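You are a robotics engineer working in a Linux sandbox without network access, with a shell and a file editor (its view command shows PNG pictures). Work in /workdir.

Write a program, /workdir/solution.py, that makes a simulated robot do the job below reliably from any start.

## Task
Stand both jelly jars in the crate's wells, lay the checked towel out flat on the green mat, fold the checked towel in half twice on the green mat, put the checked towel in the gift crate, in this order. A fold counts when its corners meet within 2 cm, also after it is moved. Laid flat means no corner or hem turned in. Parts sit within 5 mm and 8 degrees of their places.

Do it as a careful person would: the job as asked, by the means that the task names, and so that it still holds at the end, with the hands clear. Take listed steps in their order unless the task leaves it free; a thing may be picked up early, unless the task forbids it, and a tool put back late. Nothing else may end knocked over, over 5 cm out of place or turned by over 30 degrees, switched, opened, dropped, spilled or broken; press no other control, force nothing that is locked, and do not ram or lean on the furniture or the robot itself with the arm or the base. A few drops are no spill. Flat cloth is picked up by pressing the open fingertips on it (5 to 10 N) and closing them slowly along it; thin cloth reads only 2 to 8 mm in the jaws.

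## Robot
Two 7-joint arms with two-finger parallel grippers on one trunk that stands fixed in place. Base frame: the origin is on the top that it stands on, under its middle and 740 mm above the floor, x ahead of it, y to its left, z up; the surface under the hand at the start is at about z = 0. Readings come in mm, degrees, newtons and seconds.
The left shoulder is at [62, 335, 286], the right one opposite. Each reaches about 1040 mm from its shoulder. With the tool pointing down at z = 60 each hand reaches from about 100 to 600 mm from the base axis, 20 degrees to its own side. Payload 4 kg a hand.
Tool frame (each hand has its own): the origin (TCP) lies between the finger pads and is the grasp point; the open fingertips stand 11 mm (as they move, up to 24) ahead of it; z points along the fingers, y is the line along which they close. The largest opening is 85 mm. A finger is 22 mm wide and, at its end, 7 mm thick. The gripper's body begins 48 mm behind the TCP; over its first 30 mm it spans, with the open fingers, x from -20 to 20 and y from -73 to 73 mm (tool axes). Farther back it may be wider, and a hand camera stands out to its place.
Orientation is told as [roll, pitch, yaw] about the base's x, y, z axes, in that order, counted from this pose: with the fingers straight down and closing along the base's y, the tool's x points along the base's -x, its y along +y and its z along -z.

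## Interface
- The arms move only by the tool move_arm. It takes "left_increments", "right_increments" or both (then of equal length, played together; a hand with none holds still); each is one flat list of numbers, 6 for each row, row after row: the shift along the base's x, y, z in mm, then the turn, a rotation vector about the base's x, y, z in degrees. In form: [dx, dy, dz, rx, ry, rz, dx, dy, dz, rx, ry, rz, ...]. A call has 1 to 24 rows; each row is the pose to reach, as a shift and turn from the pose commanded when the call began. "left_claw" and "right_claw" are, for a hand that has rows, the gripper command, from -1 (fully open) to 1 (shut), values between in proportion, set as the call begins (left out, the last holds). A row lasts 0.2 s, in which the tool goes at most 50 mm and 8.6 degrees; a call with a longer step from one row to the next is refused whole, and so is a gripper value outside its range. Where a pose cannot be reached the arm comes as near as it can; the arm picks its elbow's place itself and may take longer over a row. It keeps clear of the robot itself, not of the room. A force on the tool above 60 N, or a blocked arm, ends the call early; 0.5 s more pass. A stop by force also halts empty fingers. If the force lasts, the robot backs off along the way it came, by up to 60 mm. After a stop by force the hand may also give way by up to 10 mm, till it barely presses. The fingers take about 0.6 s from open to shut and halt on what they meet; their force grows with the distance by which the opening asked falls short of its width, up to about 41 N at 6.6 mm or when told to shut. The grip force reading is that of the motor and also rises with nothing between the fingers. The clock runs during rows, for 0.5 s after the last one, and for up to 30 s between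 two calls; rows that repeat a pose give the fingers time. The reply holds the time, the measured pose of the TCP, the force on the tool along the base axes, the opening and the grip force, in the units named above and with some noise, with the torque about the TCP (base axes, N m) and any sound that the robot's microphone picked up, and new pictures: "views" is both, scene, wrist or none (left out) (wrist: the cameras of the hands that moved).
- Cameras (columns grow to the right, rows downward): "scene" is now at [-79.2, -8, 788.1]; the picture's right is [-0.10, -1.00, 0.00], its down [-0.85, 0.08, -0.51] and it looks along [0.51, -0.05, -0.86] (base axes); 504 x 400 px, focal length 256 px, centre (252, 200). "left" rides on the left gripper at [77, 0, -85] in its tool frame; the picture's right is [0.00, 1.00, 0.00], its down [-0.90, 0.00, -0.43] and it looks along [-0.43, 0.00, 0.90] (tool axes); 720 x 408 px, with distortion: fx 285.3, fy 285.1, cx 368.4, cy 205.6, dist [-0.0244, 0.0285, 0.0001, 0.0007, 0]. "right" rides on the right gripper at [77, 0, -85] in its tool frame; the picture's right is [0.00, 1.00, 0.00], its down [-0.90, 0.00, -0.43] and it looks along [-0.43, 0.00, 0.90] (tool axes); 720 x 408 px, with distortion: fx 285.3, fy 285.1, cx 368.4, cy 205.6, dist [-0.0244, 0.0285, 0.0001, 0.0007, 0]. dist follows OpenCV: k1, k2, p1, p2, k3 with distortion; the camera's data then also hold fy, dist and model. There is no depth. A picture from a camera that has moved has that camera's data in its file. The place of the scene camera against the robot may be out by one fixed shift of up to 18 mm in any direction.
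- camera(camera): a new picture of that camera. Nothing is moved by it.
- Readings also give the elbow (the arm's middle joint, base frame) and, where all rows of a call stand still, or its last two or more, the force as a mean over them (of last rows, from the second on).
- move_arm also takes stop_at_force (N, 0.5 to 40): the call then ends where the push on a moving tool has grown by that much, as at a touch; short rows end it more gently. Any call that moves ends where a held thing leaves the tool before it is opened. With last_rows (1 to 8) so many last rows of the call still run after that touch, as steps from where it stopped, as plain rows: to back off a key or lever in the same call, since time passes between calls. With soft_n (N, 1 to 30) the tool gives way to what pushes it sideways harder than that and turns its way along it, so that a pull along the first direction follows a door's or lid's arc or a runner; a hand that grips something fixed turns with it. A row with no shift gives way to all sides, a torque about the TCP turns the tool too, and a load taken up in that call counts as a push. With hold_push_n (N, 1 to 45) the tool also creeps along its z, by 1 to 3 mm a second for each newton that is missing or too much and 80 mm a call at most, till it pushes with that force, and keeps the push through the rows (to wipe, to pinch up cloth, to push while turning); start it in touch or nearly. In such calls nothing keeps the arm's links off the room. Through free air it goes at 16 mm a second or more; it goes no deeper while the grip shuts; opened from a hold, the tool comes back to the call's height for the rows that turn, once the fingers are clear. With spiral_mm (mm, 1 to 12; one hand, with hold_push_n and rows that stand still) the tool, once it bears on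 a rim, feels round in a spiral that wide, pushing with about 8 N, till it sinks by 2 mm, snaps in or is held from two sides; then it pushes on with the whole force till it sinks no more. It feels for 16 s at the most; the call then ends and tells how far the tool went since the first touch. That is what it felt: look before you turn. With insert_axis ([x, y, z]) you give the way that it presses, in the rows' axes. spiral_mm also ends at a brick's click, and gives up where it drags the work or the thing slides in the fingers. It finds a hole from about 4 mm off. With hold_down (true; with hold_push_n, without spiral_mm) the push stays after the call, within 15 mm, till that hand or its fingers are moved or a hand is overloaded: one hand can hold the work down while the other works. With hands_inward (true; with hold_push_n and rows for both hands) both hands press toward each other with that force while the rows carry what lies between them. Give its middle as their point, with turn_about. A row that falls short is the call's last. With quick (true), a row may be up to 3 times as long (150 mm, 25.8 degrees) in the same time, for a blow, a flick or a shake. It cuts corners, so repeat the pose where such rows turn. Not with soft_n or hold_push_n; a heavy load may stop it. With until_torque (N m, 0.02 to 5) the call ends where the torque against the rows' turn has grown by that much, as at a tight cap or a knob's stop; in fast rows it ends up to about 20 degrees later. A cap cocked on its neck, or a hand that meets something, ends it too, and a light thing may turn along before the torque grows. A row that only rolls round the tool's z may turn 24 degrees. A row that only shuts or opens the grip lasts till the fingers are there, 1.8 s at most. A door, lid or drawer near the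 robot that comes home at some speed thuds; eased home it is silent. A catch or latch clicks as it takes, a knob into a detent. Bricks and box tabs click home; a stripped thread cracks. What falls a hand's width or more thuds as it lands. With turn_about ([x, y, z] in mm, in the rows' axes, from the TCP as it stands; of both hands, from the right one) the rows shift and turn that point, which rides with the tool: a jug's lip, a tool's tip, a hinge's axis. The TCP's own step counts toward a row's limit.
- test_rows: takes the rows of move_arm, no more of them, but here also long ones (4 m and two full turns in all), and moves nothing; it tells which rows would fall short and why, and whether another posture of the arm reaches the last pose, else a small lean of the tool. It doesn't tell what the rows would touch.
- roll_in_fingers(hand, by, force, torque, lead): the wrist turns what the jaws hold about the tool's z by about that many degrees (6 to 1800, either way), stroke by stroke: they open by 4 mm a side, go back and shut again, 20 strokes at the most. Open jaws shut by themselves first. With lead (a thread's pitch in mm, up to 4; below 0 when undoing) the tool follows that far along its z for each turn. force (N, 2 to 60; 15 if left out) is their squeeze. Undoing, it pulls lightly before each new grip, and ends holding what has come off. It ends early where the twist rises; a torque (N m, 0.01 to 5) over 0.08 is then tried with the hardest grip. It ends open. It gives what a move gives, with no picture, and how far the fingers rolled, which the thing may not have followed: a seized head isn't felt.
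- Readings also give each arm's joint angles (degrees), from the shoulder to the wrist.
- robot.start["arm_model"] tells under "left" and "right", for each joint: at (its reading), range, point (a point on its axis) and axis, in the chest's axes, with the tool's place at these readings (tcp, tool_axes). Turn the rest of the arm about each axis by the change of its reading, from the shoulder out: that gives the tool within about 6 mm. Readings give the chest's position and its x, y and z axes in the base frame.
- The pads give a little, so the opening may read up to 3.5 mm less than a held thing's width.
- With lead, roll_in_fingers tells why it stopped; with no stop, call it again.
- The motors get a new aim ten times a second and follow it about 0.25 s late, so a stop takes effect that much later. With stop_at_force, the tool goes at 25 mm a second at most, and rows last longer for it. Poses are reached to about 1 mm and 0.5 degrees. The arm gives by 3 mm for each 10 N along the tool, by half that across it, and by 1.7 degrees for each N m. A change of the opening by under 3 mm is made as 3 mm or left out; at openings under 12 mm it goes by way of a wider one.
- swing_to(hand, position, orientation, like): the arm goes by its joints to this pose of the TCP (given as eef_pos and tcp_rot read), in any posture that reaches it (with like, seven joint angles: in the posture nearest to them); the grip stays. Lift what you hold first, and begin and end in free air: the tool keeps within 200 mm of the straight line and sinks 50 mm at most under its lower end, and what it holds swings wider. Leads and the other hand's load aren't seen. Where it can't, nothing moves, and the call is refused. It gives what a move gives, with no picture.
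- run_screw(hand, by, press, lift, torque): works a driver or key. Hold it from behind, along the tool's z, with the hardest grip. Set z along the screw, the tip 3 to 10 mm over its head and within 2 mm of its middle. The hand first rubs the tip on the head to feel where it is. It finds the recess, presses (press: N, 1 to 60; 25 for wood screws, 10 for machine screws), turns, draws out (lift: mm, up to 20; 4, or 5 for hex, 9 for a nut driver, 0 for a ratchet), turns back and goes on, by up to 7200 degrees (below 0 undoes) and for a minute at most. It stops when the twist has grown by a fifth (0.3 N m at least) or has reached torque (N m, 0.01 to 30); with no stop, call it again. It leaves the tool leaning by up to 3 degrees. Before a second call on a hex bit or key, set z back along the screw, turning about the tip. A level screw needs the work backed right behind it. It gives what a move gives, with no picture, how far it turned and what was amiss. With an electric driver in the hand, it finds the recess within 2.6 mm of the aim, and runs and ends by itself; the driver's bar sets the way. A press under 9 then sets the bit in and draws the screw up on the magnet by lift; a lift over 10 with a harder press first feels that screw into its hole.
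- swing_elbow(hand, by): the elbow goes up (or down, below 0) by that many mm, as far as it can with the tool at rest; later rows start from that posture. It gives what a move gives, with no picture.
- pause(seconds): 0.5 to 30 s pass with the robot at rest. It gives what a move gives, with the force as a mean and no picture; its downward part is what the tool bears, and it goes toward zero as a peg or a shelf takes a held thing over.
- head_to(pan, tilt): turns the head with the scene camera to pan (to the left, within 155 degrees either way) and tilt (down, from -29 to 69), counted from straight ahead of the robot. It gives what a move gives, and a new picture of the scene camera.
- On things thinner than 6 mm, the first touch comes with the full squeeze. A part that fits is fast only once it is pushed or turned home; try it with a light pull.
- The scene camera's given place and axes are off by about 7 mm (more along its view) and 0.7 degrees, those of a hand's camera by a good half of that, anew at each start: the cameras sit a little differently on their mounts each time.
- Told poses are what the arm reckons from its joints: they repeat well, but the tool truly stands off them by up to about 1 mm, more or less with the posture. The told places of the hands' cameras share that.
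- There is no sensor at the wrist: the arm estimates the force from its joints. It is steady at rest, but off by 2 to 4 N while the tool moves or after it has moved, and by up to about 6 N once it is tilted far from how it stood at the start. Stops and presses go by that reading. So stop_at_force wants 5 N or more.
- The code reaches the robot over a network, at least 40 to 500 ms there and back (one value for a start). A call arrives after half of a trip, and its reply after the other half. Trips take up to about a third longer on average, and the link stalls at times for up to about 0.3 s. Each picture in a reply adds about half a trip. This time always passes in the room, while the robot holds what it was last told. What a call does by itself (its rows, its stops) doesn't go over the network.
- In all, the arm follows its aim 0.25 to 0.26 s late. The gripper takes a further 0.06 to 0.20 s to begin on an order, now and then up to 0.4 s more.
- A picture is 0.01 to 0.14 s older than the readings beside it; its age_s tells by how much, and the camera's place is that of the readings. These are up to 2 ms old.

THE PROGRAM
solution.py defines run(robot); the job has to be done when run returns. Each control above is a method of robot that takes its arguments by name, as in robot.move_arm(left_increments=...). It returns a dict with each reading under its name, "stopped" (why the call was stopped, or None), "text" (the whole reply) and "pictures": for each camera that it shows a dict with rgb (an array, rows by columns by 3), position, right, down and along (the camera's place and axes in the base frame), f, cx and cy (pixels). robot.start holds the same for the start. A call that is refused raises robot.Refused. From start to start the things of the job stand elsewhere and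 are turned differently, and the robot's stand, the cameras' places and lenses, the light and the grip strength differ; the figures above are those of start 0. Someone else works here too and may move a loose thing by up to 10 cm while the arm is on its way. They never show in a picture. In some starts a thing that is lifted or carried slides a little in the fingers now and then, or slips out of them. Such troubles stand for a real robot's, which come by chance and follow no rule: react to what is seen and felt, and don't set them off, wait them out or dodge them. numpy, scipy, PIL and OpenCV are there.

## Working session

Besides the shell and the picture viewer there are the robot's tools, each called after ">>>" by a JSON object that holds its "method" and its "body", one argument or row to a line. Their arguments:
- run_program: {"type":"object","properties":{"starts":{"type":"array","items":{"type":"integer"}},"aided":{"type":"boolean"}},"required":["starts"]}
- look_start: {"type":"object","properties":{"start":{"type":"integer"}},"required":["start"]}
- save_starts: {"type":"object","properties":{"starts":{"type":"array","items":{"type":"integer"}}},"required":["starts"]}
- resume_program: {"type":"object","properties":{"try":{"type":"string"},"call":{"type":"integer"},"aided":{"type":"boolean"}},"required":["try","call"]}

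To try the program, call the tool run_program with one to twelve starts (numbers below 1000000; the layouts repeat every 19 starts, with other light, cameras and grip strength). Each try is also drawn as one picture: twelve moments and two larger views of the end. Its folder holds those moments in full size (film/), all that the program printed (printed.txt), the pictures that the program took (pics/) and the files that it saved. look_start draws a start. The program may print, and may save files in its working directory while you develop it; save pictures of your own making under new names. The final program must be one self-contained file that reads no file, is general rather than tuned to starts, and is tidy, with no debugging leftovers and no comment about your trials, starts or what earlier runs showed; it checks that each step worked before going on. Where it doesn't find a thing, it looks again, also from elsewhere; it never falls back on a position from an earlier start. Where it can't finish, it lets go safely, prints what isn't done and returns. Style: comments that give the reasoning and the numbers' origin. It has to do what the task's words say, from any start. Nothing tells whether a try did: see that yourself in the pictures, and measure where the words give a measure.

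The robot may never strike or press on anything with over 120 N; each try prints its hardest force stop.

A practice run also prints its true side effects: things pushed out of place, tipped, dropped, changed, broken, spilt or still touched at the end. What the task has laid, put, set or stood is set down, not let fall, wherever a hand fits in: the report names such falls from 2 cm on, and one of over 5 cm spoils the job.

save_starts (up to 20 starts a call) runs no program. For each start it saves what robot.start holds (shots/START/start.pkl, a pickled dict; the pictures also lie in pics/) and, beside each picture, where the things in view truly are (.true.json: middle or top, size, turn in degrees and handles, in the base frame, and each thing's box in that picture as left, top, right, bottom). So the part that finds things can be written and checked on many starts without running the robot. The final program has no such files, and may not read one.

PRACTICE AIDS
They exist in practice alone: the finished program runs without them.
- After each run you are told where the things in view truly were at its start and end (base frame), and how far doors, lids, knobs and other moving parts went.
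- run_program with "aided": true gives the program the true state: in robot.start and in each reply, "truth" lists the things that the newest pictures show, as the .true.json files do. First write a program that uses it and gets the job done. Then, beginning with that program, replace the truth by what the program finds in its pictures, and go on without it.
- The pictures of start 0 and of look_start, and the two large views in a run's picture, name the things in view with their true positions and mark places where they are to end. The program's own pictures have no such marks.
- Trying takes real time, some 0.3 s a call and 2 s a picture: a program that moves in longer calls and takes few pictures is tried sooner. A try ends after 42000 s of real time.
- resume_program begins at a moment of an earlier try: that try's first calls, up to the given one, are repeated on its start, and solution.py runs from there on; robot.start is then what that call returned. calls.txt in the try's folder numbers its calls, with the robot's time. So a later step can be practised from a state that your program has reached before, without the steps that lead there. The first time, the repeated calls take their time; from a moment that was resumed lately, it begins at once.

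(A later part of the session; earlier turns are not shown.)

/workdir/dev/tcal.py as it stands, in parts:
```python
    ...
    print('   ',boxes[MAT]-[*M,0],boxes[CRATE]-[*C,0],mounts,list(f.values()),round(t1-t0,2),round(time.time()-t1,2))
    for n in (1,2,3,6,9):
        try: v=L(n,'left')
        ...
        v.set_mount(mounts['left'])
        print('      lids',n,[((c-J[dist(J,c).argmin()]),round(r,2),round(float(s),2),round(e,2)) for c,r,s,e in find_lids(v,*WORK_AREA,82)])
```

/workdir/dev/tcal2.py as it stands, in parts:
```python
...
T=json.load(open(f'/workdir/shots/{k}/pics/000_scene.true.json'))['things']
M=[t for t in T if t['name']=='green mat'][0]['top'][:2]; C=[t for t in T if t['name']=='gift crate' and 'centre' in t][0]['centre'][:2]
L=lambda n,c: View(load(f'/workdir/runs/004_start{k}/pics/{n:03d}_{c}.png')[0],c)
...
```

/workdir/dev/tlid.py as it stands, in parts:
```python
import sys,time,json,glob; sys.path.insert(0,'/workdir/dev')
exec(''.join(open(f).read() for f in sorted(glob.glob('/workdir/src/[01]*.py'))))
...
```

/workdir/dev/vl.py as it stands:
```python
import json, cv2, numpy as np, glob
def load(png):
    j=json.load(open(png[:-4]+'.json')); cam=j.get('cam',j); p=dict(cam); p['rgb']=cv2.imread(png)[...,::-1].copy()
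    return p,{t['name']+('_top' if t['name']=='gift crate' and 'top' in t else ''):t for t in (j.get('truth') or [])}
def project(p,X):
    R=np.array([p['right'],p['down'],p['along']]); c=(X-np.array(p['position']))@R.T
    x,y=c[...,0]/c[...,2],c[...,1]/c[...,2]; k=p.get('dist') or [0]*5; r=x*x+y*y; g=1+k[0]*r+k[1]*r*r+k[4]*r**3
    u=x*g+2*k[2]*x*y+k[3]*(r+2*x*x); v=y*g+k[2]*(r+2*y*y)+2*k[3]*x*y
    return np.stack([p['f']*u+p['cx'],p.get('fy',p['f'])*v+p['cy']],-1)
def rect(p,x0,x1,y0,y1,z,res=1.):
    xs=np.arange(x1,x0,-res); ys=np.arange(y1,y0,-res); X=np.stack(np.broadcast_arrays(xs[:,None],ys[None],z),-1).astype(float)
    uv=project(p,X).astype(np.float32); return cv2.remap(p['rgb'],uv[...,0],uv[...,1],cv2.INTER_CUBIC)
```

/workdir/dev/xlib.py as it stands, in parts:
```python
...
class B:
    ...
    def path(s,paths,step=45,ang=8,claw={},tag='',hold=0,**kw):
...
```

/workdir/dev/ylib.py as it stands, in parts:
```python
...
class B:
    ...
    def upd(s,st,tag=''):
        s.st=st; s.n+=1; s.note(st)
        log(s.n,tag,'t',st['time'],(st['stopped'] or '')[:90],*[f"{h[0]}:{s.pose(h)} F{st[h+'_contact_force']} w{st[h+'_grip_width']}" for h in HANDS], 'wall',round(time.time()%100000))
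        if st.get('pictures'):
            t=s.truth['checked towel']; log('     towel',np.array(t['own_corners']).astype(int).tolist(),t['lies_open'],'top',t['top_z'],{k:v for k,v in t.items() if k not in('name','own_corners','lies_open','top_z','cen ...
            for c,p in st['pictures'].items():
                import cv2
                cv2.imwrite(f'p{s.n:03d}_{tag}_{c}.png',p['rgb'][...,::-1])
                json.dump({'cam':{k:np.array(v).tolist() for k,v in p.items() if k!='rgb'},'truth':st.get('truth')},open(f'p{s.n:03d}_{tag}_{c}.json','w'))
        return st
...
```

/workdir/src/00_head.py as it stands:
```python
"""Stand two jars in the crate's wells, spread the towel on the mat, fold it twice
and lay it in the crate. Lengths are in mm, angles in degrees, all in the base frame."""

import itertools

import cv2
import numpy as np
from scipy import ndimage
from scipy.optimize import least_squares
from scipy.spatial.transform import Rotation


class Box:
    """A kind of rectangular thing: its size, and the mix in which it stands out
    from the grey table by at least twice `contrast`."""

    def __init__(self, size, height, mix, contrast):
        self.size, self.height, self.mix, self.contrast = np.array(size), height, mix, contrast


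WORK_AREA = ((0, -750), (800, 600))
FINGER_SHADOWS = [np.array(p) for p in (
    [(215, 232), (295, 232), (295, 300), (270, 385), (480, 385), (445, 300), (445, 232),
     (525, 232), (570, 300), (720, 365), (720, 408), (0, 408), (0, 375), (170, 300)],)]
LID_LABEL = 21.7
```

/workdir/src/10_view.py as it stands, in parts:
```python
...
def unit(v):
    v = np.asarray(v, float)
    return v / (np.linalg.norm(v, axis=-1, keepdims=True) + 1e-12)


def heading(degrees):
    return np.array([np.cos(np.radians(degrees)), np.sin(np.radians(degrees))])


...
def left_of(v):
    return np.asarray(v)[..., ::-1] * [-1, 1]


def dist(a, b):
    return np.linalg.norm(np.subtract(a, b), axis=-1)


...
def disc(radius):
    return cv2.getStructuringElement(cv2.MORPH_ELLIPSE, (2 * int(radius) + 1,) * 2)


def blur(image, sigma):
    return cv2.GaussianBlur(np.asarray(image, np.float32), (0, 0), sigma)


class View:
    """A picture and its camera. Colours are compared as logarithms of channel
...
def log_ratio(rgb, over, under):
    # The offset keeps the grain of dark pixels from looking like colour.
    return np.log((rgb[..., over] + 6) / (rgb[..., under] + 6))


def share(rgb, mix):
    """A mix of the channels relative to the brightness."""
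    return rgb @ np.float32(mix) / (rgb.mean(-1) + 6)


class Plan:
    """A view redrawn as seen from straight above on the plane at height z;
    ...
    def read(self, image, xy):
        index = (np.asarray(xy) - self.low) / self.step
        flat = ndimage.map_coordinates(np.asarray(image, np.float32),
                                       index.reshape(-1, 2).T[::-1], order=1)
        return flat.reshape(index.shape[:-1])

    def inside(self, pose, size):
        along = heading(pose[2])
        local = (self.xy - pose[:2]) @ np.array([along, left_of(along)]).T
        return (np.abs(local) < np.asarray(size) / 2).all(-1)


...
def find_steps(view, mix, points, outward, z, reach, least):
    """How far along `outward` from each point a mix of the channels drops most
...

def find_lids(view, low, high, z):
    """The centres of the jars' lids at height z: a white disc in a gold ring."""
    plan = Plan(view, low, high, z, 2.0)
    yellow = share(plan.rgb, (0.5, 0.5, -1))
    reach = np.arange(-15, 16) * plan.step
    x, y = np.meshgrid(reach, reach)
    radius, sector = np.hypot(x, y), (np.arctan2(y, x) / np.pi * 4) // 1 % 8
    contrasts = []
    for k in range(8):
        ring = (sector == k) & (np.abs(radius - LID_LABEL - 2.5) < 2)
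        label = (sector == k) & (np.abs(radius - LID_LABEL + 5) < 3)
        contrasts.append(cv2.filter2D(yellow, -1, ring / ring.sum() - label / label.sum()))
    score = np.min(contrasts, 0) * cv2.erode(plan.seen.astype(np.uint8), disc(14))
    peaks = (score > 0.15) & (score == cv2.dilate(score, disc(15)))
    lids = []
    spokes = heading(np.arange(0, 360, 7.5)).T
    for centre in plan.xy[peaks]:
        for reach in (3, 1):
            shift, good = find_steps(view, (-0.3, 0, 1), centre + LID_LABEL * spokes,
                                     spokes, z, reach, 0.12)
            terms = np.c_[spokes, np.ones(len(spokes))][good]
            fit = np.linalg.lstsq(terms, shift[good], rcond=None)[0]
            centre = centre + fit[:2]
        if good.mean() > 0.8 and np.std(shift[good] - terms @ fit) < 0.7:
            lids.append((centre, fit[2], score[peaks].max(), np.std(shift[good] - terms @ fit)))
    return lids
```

View /workdir/view/a.png

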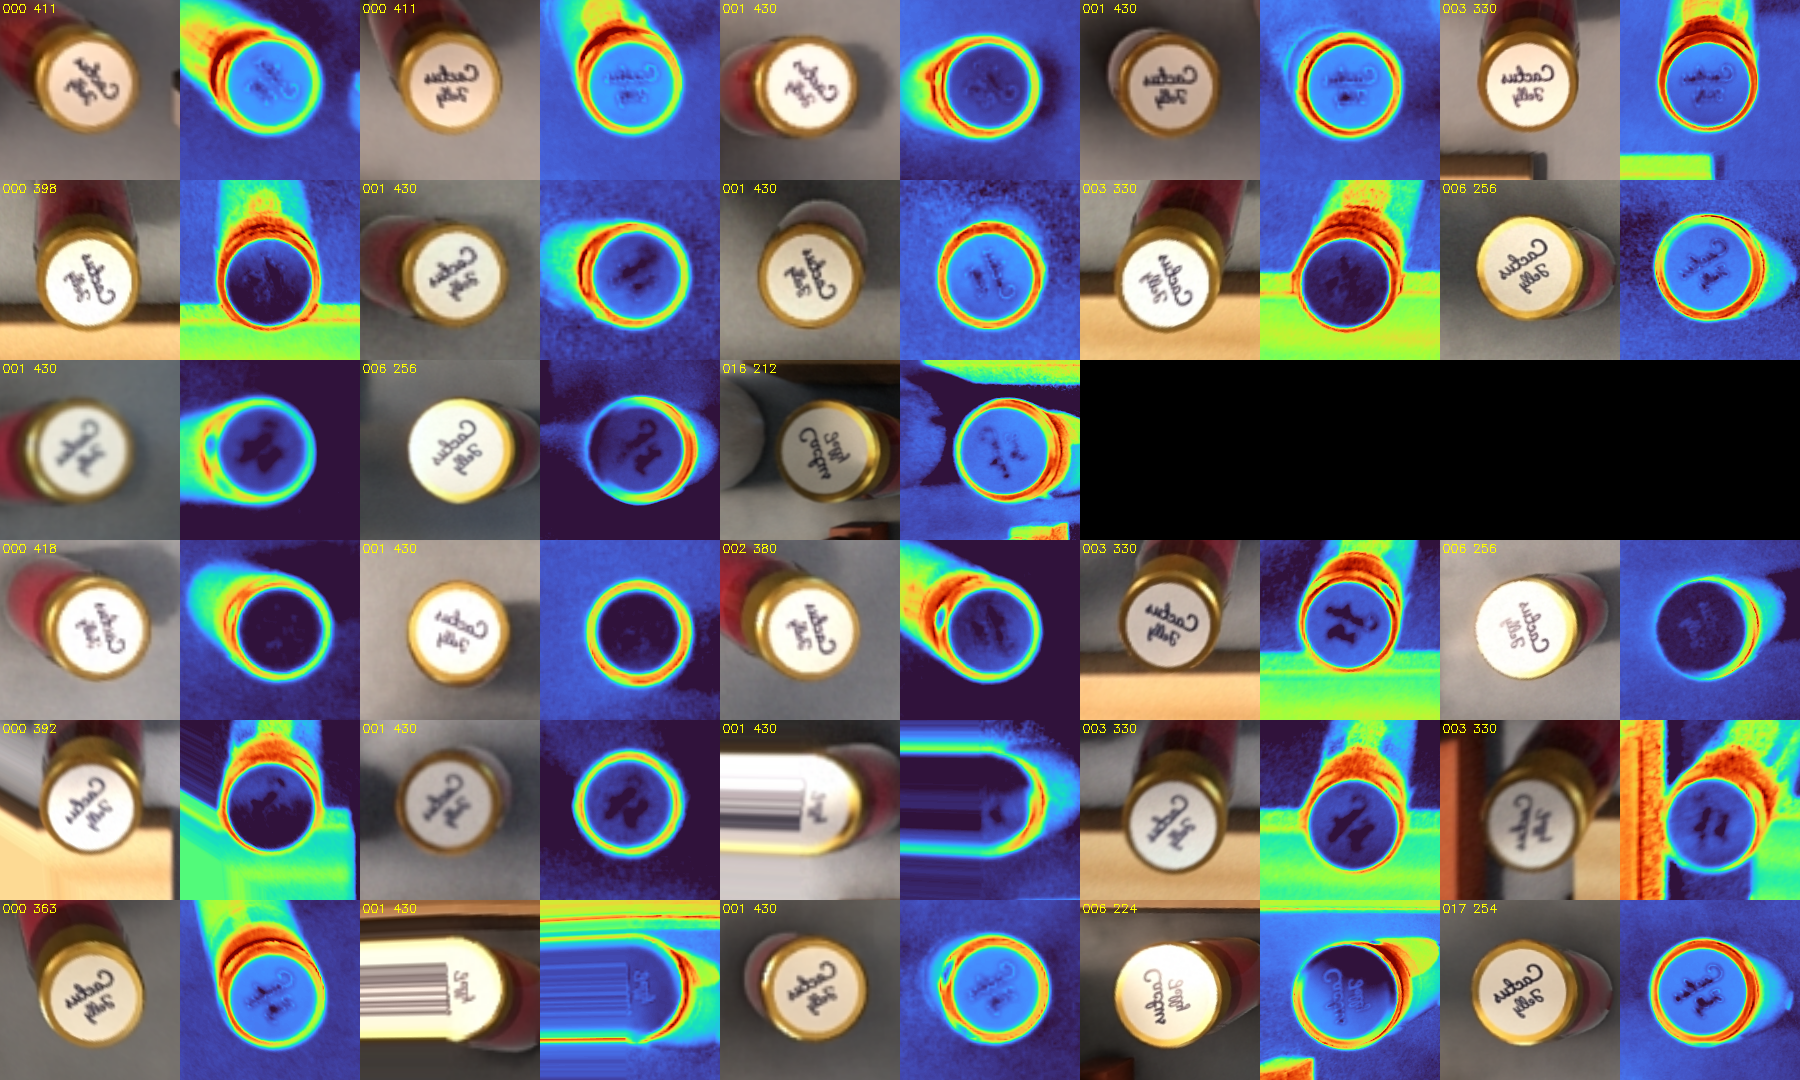

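```bash
cd /workdir && python - <<'E'
s=open('src/10_view.py').read()
a=s.index('def find_lids')
s=s[:a]+'''def find_lids(view, low, high, z):
    """The centres of the jar lids at height z: a white label in a gold ring. Glare
    can bleach part of the ring, and there the white ends at the lid's edge instead."""
    plan = Plan(view, low, high, z, 2.0)
    yellow = share(plan.rgb, (0.5, 0.5, -1))
    x, y = np.meshgrid(*[np.arange(-15, 16) * plan.step] * 2)
    radius, sector = np.hypot(x, y), (np.arctan2(y, x) / np.pi * 4) // 1 % 8
    gold = []
    for k in range(8):
        ring = (sector == k) & (radius > LABEL_RADIUS) & (radius < LID_RADIUS)
        label = (sector == k) & (np.abs(radius - LABEL_RADIUS + 6) < 3)
        gold.append(cv2.filter2D(yellow, -1, ring / ring.sum() - label / label.sum()))
    gold = np.sort(gold, 0)
    score = np.minimum(gold, 0.4).mean(0) * (gold[0] > -0.1)
    score *= cv2.erode(plan.seen.astype(np.uint8), disc(13))
    spokes = heading(np.arange(0, 360, 7.5)).T
    nudges = np.stack(np.meshgrid(*[np.arange(-6, 6.1, 0.25)] * 2), -1).reshape(-1, 1, 2)
    lids = []
    for centre in plan.xy[(score > 0.12) & (score == cv2.dilate(score, disc(15)))]:
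        for _ in range(2):
            start = centre + (LABEL_RADIUS + 2) * spokes
            shift, good = find_steps(view, (-0.2, 0, 1), start, spokes, z, 5, 0.1)
            radii = dist(start + shift[:, None] * spokes, centre + nudges)
            off = np.minimum(np.abs(radii - LABEL_RADIUS), np.abs(radii - LID_RADIUS) + 0.2)
            best = (np.minimum(off, 1.5) ** 2 * good).sum(1).argmin()
            centre = centre + nudges[best, 0]
        fits = good & (off[best] < 1.2)
        if fits.mean() > 0.7:
            lids.append((centre, np.median(radii[best]), fits.mean(), np.max(radii[best])))
    return lids


'''
open('src/10_view.py','w').write(s)
s=open('src/00_head.py').read().replace("LID_LABEL = 21.7","LABEL_RADIUS, LID_RADIUS = 21.0, 25.5")
open('src/00_head.py','w').write(s)
s=open('dev/tcal.py').read()
s=s.replace("for n in (1,2,3,6,9):","for n in range(0,30):").replace("print('      lids',n,[((c-J[dist(J,c).argmin()]),round(r,2),round(float(s),2),round(e,2)) for c,r,s,e in find_lids(v,*WORK_AREA,82)])",
"K=np.vstack([J,np.array(C)+[[136.5,67],[136.5,-67]]]); print('      lids',n,round(v.place[2]),[((c-K[dist(K,c).argmin()]),round(r,2),round(float(s),2),round(e,2)) for c,r,s,e in find_lids(v,*WORK_AREA,82)])")
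open('dev/tcal.py','w').write(s)
E
python dev/tcal.py 2>/dev/null| sed 's/np.float64//g; s/array//g' | grep -v '\[\]$' | cut -c1-220
```

```text
1 [285.0, -220.0] [303.0, 185.0] coarse [ 285. -215.    0.] [300. 205.   0.] [ 280. -220.    0.] [295. 185.   0.] [310. 180.   0.]
    [-0.68 -0.54  0.04] [-0.86 -0.58  0.  ] {'left': ([ 3.04,  0.2 , -3.76, -0.01,  0.32,  0.18]), 'right': ([-4.44,  1.16,  3.29,  0.08, -0.43,  0.29])} [np.int64(577), np.int64(365)] 0.51 0.51
      lids 0 415 [(([-0.5 , -0.75]), (20.91), 1.0, (21.1))]
      lids 1 434 [(([ 0., -1.]), (21.01), 1.0, (21.37)), (([-0.25, -0.5 ]), (21.01), 1.0, (21.29))]
      lids 3 334 [(([-0.5 , -0.25]), (21.07), 1.0, (21.22))]
      lids 6 259 [(([ 1. , -0.5]), (23.52), 0.79, (25.65))]
      lids 15 269 [(([-2.25, -0.25]), (25.0), 1.0, (25.58))]
      lids 17 258 [(([ 0.5, -1.5]), (21.07), 0.88, (25.04))]
      lids 21 210 [(([-3.5, -6. ]), (21.88), 0.94, (22.01))]
      lids 26 269 [(([-2.25, -4.25]), (21.58), 0.88, (21.76)), (([-2.25, -0.25]), (24.78), 0.94, (25.88))]
      lids 27 303 [(([-0.75, -2.  ]), (21.53), 1.0, (21.66)), (([-0.75, -2.  ]), (21.53), 1.0, (21.66)), (([-0.5,  1.5]), (21.58), 1.0, (21.86)), (([-0.5,  1.5]), (21.58), 1.0, (21.86))]
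2 [285.0, -220.0] [303.0, 185.0] coarse [ 290. -220.    0.] [320. 190.   0.] [ 285. -220.    0.] [295. 185.   0.] [310. 180.   0.]
    [-1.13  0.61  0.02] [-1.12  0.71 -0.08] {'left': ([-1.28, -0.74,  5.07, -0.15, -0.05,  0.04]), 'right': ([ 1.91, -1.9 ,  8.36, -0.16, -0.1 ,  0.13])} [np.int64(601), np.int64(373)] 0.47 0.49
      lids 0 393 [(([-0.75,  1.  ]), (21.07), 1.0, (21.45)), (([-0.75,  1.  ]), (21.07), 1.0, (21.45)), (([-0.75,  1.  ]), (21.07), 1.0, (21.45)), (([-0.75,  1.  ]), (21.07), 1.0, (21.45))]
      lids 1 425 [(([0., 1.]), (21.04), 1.0, (21.46)), (([-0.75,  1.25]), (21.04), 1.0, (21.42)), (([-0.75,  1.25]), (21.04), 1.0, (21.42))]
      lids 3 325 [(([-1.25,  2.  ]), (21.2), 1.0, (21.47)), (([-1.25,  2.  ]), (21.2), 1.0, (21.47))]
      lids 6 251 [(([-0.5 , -0.75]), (21.55), 0.88, (22.9))]
      lids 16 250 [(([-1.  , -0.75]), (24.74), 0.81, (25.62))]
      lids 25 260 [(([-2., -1.]), (22.85), 0.85, (26.04))]
      lids 27 294 [(([-1.25,  1.25]), (21.63), 1.0, (21.77)), (([-1.25,  1.25]), (21.63), 1.0, (21.77))]
6 [285.0, -220.0] [303.0, 185.0] coarse [ 285. -230.    0.] [310. 185.   0.] [ 280. -225.    0.] [305. 185.   0.] [305. 175.   0.]
    [ 0.13 -1.08  0.24] [-1.85 -0.45  0.29] {'left': ([-0.22,  5.61,  8.77, -0.13, -0.14,  0.13]), 'right': ([ 3.72,  4.92, -2.03, -0.2 , -0.07,  0.25])} [np.int64(473), np.int64(383)] 0.5 0.62
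      lids 1 422 [(([-2. ,  1.5]), (20.99), 0.98, (27.6))]
      lids 6 250 [(([-0.5 , -0.25]), (21.41), 0.88, (25.55))]
      lids 15 261 [(([-2.25, -1.75]), (25.18), 0.79, (25.96))]
      lids 16 211 [(([-1.75, -0.75]), (21.22), 0.94, (25.16))]
      lids 25 221 [(([-4.  , -7.25]), (21.92), 1.0, (22.09)), (([-4.25, -1.  ]), (25.45), 0.98, (26.32))]
      lids 27 292 [(([-0.5, -3. ]), (21.66), 1.0, (21.8)), (([-1. ,  0.5]), (21.64), 1.0, (21.83))]
8 [285.0, -320.0] [303.0, 85.0] coarse [ 285. -310.    0.] [300. 100.   0.] [ 275. -325.    0.] [295.  85.   0.] [310.  85.   0.]
    [ 0.67 -1.01  0.09] [ 0.26 -0.39  0.12] {'left': ([-1.91, -1.15, -2.85, -0.28, -0.22,  0.38]), 'right': ([ 0.39,  3.92,  8.11,  0.22, -0.23, -0.19])} [np.int64(532), np.int64(337)] 0.48 0.56
      lids 0 420 [(([ 1.  , -0.25]), (21.15), 1.0, (21.42))]
      lids 1 433 [(([ 0.5, -0.5]), (21.13), 1.0, (21.41)), (([ 0.5, -0.5]), (21.13), 1.0, (21.41)), (([ 0.5, -0.5]), (21.13), 1.0, (21.41))]
      lids 2 382 [(([ 1.25, -0.5 ]), (20.98), 0.79, (27.9))]
      lids 3 332 [(([ 0.  , -0.25]), (21.06), 1.0, (21.28))]
      lids 6 258 [(([0.5 , 0.75]), (24.23), 0.79, (25.55))]
      lids 16 268 [(([-1.  ,  0.25]), (25.17), 1.0, (25.73))]
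      lids 17 257 [(([-0.25,  0.75]), (21.09), 0.9, (25.37))]
      lids 26 268 [(([-2. , -4.5]), (21.82), 1.0, (22.01)), (([-3.25,  0.5 ]), (25.29), 1.0, (25.82))]
      lids 28 301 [(([ 0.5 , -1.75]), (21.62), 1.0, (21.79)), (([-1.75,  1.75]), (21.77), 0.96, (22.38))]
14 [235.0, -270.0] [253.0, 135.0] coarse [ 240. -260.    0.] [265. 150.   0.] [ 235. -275.    0.] [250. 140.   0.] [255. 125.   0.]
    [ 0.24  0.95 -0.05] [ 1.03  0.85 -0.05] {'left': ([ 1.55, -2.3 ,  1.67,  0.54, -0.31, -0.05]), 'right': ([ 2.9 ,  2.2 , -6.25, -0.11, -0.2 , -0.  ])} [np.int64(501), np.int64(317)] 0.48 0.46
      lids 0 389 [(([1.5, 0.5]), (21.22), 0.83, (21.48))]
      lids 1 428 [(([0.75, 0.  ]), (21.1), 1.0, (21.38))]
      lids 3 327 [(([1., 1.]), (21.3), 1.0, (21.45)), (([0.75, 1.25]), (21.3), 1.0, (21.61))]
      lids 6 252 [(([ 0.5 , -0.75]), (21.1), 0.9, (25.4)), (([ 0.25, -0.5 ]), (21.57), 0.9, (28.66))]
      lids 16 262 [(([-2.25, -1.  ]), (25.14), 0.81, (25.65))]
      lids 17 220 [(([ 0.  , -1.25]), (21.98), 0.92, (26.37))]
      lids 27 231 [(([-4.25, -6.25]), (21.79), 1.0, (21.94)), (([-3.25, -1.75]), (25.23), 1.0, (26.09))]
      lids 28 297 [(([-1.25, -2.  ]), (21.67), 1.0, (21.97))]
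16 [235.0, -270.0] [253.0, 135.0] coarse [ 250. -295.    0.] [275. 125.   0.] [ 235. -265.    0.] [245. 135.   0.] [260. 130.   0.]
    [-0.29  0.54  0.02] [-0.46  0.38 -0.09] {'left': ([ 2.57, -1.29,  4.03, -0.33,  0.27, -0.09]), 'right': ([-1.25, -1.44, -2.76,  0.08,  0.29, -0.08])} [np.int64(528), np.int64(355)] 0.45 0.54
      lids 0 359 [(([-0.5 , -0.75]), (20.94), 1.0, (21.13))]
      lids 1 426 [(([-0.5,  0. ]), (20.94), 1.0, (21.22))]
      lids 6 220 [(([-0.75,  1.25]), (24.05), 0.83, (25.92))]
      lids 9 114 [(([-3.25, -0.25]), (21.26), 0.75, (27.39))]
      lids 16 230 [(([-5.5 ,  2.25]), (25.12), 0.96, (25.65))]
      lids 17 250 [(([-1.25, -0.75]), (21.07), 1.0, (21.15)), (([-1.25, -0.75]), (21.07), 1.0, (21.15))]
      lids 21 203 [(([-5.  , -5.25]), (21.92), 1.0, (22.13))]
      lids 27 261 [(([-3.5 , -2.75]), (21.53), 0.9, (21.86)), (([-3.5 , -2.75]), (21.52), 0.88, (21.87)), (([-1.75, -0.5 ]), (25.07), 0.75, (26.09))]
      lids 28 296 [(([-2.5 , -1.25]), (21.64), 1.0, (21.87)), (([-2.5 , -1.25]), (21.64), 1.0, (21.87)), (([-1.  ,  0.75]), (21.59), 1.0, (21.94)), (([-1.  ,  0.75]), (21.59), 1.0, (21.93))]
```

```bash
cd /workdir && python - <<'E'
s=open('src/10_view.py').read()
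s=s.replace('''        fits = good & (off[best] < 1.2)
        if fits.mean() > 0.7:
            lids.append((centre, np.median(radii[best]), fits.mean(), np.max(radii[best])))
''','''        if (good & (off[best] < 1.2)).mean() > 0.65 and all(dist(centre, c) > 30 for c in lids):
            lids.append(centre)
''')
open('src/10_view.py','w').write(s)
E
cat > src/20_towel.py <<'E'
# ---------------------------------------------------------------- the towel

class Towel:
    """The towel's outline in one view, and which stretches of it are hems."""

    STEP = 2.0  # spacing of the outline's points

    def __init__(self, view, centre, z, keep_out=()):
        plan = self.plan = Plan(view, np.subtract(centre, (400, 420)), np.add(centre, (400, 420)),
                                z, 1.25)
        self.dye = blur(log_ratio(plan.rgb, 0, 2), 0.8)
        self.mask = self.segment(keep_out)
        self.area = self.mask.sum() * plan.step ** 2
        if self.area > 0:
            self.trace()

    def segment(self, keep_out):
        """The dark checks show as dots of dye that nothing else on the table has.
        All three shades are equally bright in the red channel, so the region is
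        grown from the dots up to the strongest edge in that channel."""
        plan, px = self.plan, 1 / self.plan.step
        free = plan.seen.copy()
        for pose, size in keep_out:
            free &= ~plan.inside(pose, size)
        yellow = blur(log_ratio(plan.rgb, 1, 2), 2 * px)
        dots = cv2.morphologyEx(yellow, cv2.MORPH_TOPHAT, disc(15 * px)) > 0.25
        dots &= free & (log_ratio(plan.rgb, 0, 1) > 0.2) & (plan.rgb[..., 0] > 60)
        dots = cv2.morphologyEx(dots.astype(np.uint8), cv2.MORPH_OPEN, disc(2 * px))
        groups, count = ndimage.label(ndimage.distance_transform_edt(1 - dots) < 24 * px)
        if dots.sum() < 600 * px * px:
            return np.zeros_like(free)
        sizes = [ndimage.label(dots * (groups == k + 1))[1] for k in range(count)]
        dots = dots * (groups == np.argmax(sizes) + 1)
        away = ndimage.distance_transform_edt(1 - dots) * plan.step
        red = blur(plan.rgb[..., 0], 1)
        bright = red / (blur(red * dots, 20 * px) / (blur(dots, 20 * px) + 1e-6) + 1)
        green = blur(share(plan.rgb, MAT.mix), 1) > MAT.contrast
        grey = (away > 35) & (away < 80) & free & ~green
        cast = np.percentile(self.dye[grey], 30) if grey.sum() > 500 else 0.0
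        warm = (self.dye > cast + 0.3) & (bright > 0.7) & (away < 28) & ~green & free
        cool = (self.dye < cast + 0.08) & (bright < 0.9)
        seeds = np.zeros(free.shape, np.int32)
        seeds[cv2.erode((green | cool | (bright < 0.4)).astype(np.uint8), disc(1)) > 0] = 1
        seeds[(away > 34) | ~free] = 1
        seeds[cv2.erode(warm.astype(np.uint8), disc(2)) > 0] = 2
        self.seeds = seeds.copy()
        grown = cv2.watershed(np.repeat(red.astype(np.uint8)[..., None], 3, -1), seeds) == 2
        grown = cv2.morphologyEx(grown.astype(np.uint8), cv2.MORPH_CLOSE, disc(2))
        parts, count = ndimage.label(cv2.morphologyEx(grown, cv2.MORPH_OPEN, disc(2)))
        if count == 0:
            return np.zeros_like(free)
        return ndimage.binary_fill_holes(parts == np.bincount(parts.ravel())[1:].argmax() + 1)

    def trace(self):
        plan = self.plan
        contour = max(cv2.findContours(self.mask.astype(np.uint8), cv2.RETR_EXTERNAL,
                                       cv2.CHAIN_APPROX_NONE)[0], key=len)
        if cv2.contourArea(contour, True) < 0:
            contour = contour[::-1]
        line = ndimage.gaussian_filter1d(plan.low + contour[:, 0] * plan.step, 1.5, 0, mode="wrap")
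        along = np.r_[0, np.cumsum(dist(line, np.roll(line, -1, 0)))]
        even = np.arange(0, along[-1], self.STEP)
        line = np.stack([np.interp(even, along[:-1], c, period=along[-1]) for c in line.T], -1)
        self.tangent = unit(np.roll(line, -6, 0) - np.roll(line, 6, 0))
        inward = left_of(self.tangent)
        # The mask ends one pixel short of the edge.
        self.line = line - plan.step * inward
        self.cut = plan.read(plan.seen, self.line - 5 * inward) < 0.5

        # Beside a hem the stripes run parallel to the outline, and a dyed stripe
        # begins right at the hem or half a period in. Folds cut the checks anywhere.
        depth = np.arange(3, 3 + PERIOD, 1.5)
        strip = np.minimum(plan.read(self.dye, self.line[:, None] + depth[:, None] * inward[:, None]), 1.6)
        strip -= strip.mean(1, keepdims=True)
        span = int(PERIOD / self.STEP)
        wave = ndimage.uniform_filter1d(strip @ np.exp(-2j * np.pi * depth / PERIOD), span, mode="wrap")
        power = ndimage.uniform_filter1d((strip ** 2).sum(1), span, mode="wrap")
        self.wave = wave / np.sqrt(power * len(depth) / 2 + 1e-6)


E
cat >> src/00_head.py <<'E'
PERIOD = 36.0

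E
cat > dev/ttow.py <<'E'
import sys,time,json,glob; sys.path.insert(0,'/workdir/dev')
exec(''.join(open(f).read() for f in sorted(glob.glob('/workdir/src/[012]*.py'))))
from vl import load
np.set_printoptions(precision=2,suppress=True,linewidth=200)
fs=sorted(glob.glob('/workdir/runs/005_start*/*flat*_right.png')); ims=[]
for f in fs:
    p,T=load(f); v=View(p,'right'); M=np.array(T['green mat']['top'][:2]); c=T['gift crate']
    t0=time.time(); t=Towel(v,M+[40,0],3,[(np.r_[c['centre'][:2],c['yaw']-90],(380,260))]); dt=time.time()-t0
    im=t.plan.rgb[...,::-1].astype(np.uint8).copy(); px=lambda xy: tuple(np.round((np.array(xy[:2])-t.plan.low)/t.plan.step).astype(int))
    if t.area:
        for q,w,n in zip(t.line,t.wave,left_of(t.tangent)):
            ph=(-np.angle(w)/2/np.pi*36)%36; col=cv2.cvtColor(np.uint8([[[ph*5,255,255]]]),cv2.COLOR_HSV2BGR)[0,0].tolist()
            cv2.line(im,px(q),px(q-n*25*abs(w)**2),col,1)
    for i,q in enumerate(T['checked towel']['own_corners']): cv2.circle(im,px(q),5,(255,0,0),1)
    im=im[120:560,90:580].transpose(1,0,2)[::-1,::-1].copy() if 0 else im.transpose(1,0,2)[::-1,::-1][130:500,90:580].copy()
    cv2.putText(im,f.split('runs/')[1][4:-10]+f' {t.area/436/297:.2f} {T["checked towel"]["lies_open"]} {dt:.1f}s',(4,14),0,.45,(0,255,255)); ims.append(im)
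while len(ims)%20: ims.append(ims[0]*0)
for n in range(0,len(ims),20): cv2.imwrite(f'/workdir/view/t{n//20}.png',np.vstack([np.hstack(ims[i:i+4]) for i in range(n,n+20,4)]))
E
python dev/ttow.py
```

```text
Traceback (most recent call last):
  File "/workdir/dev/ttow.py", line 7, in <module>
    p,T=load(f); v=View(p,'right'); M=np.array(T['green mat']['top'][:2]); c=T['gift crate']
                                                                             ~^^^^^^^^^^^^^^
KeyError: 'gift crate'
```

View /workdir/view/t0.png

```text
The path /workdir/view/t0.png does not exist. Please provide a valid path.
```

```bash
cd /workdir && sed -i "s/; c=T\['gift crate'\]/; c=T.get('gift crate',{'centre':M+[18,405],'yaw':90})/" dev/ttow.py && python dev/ttow.py
```

```text
(no output)
```

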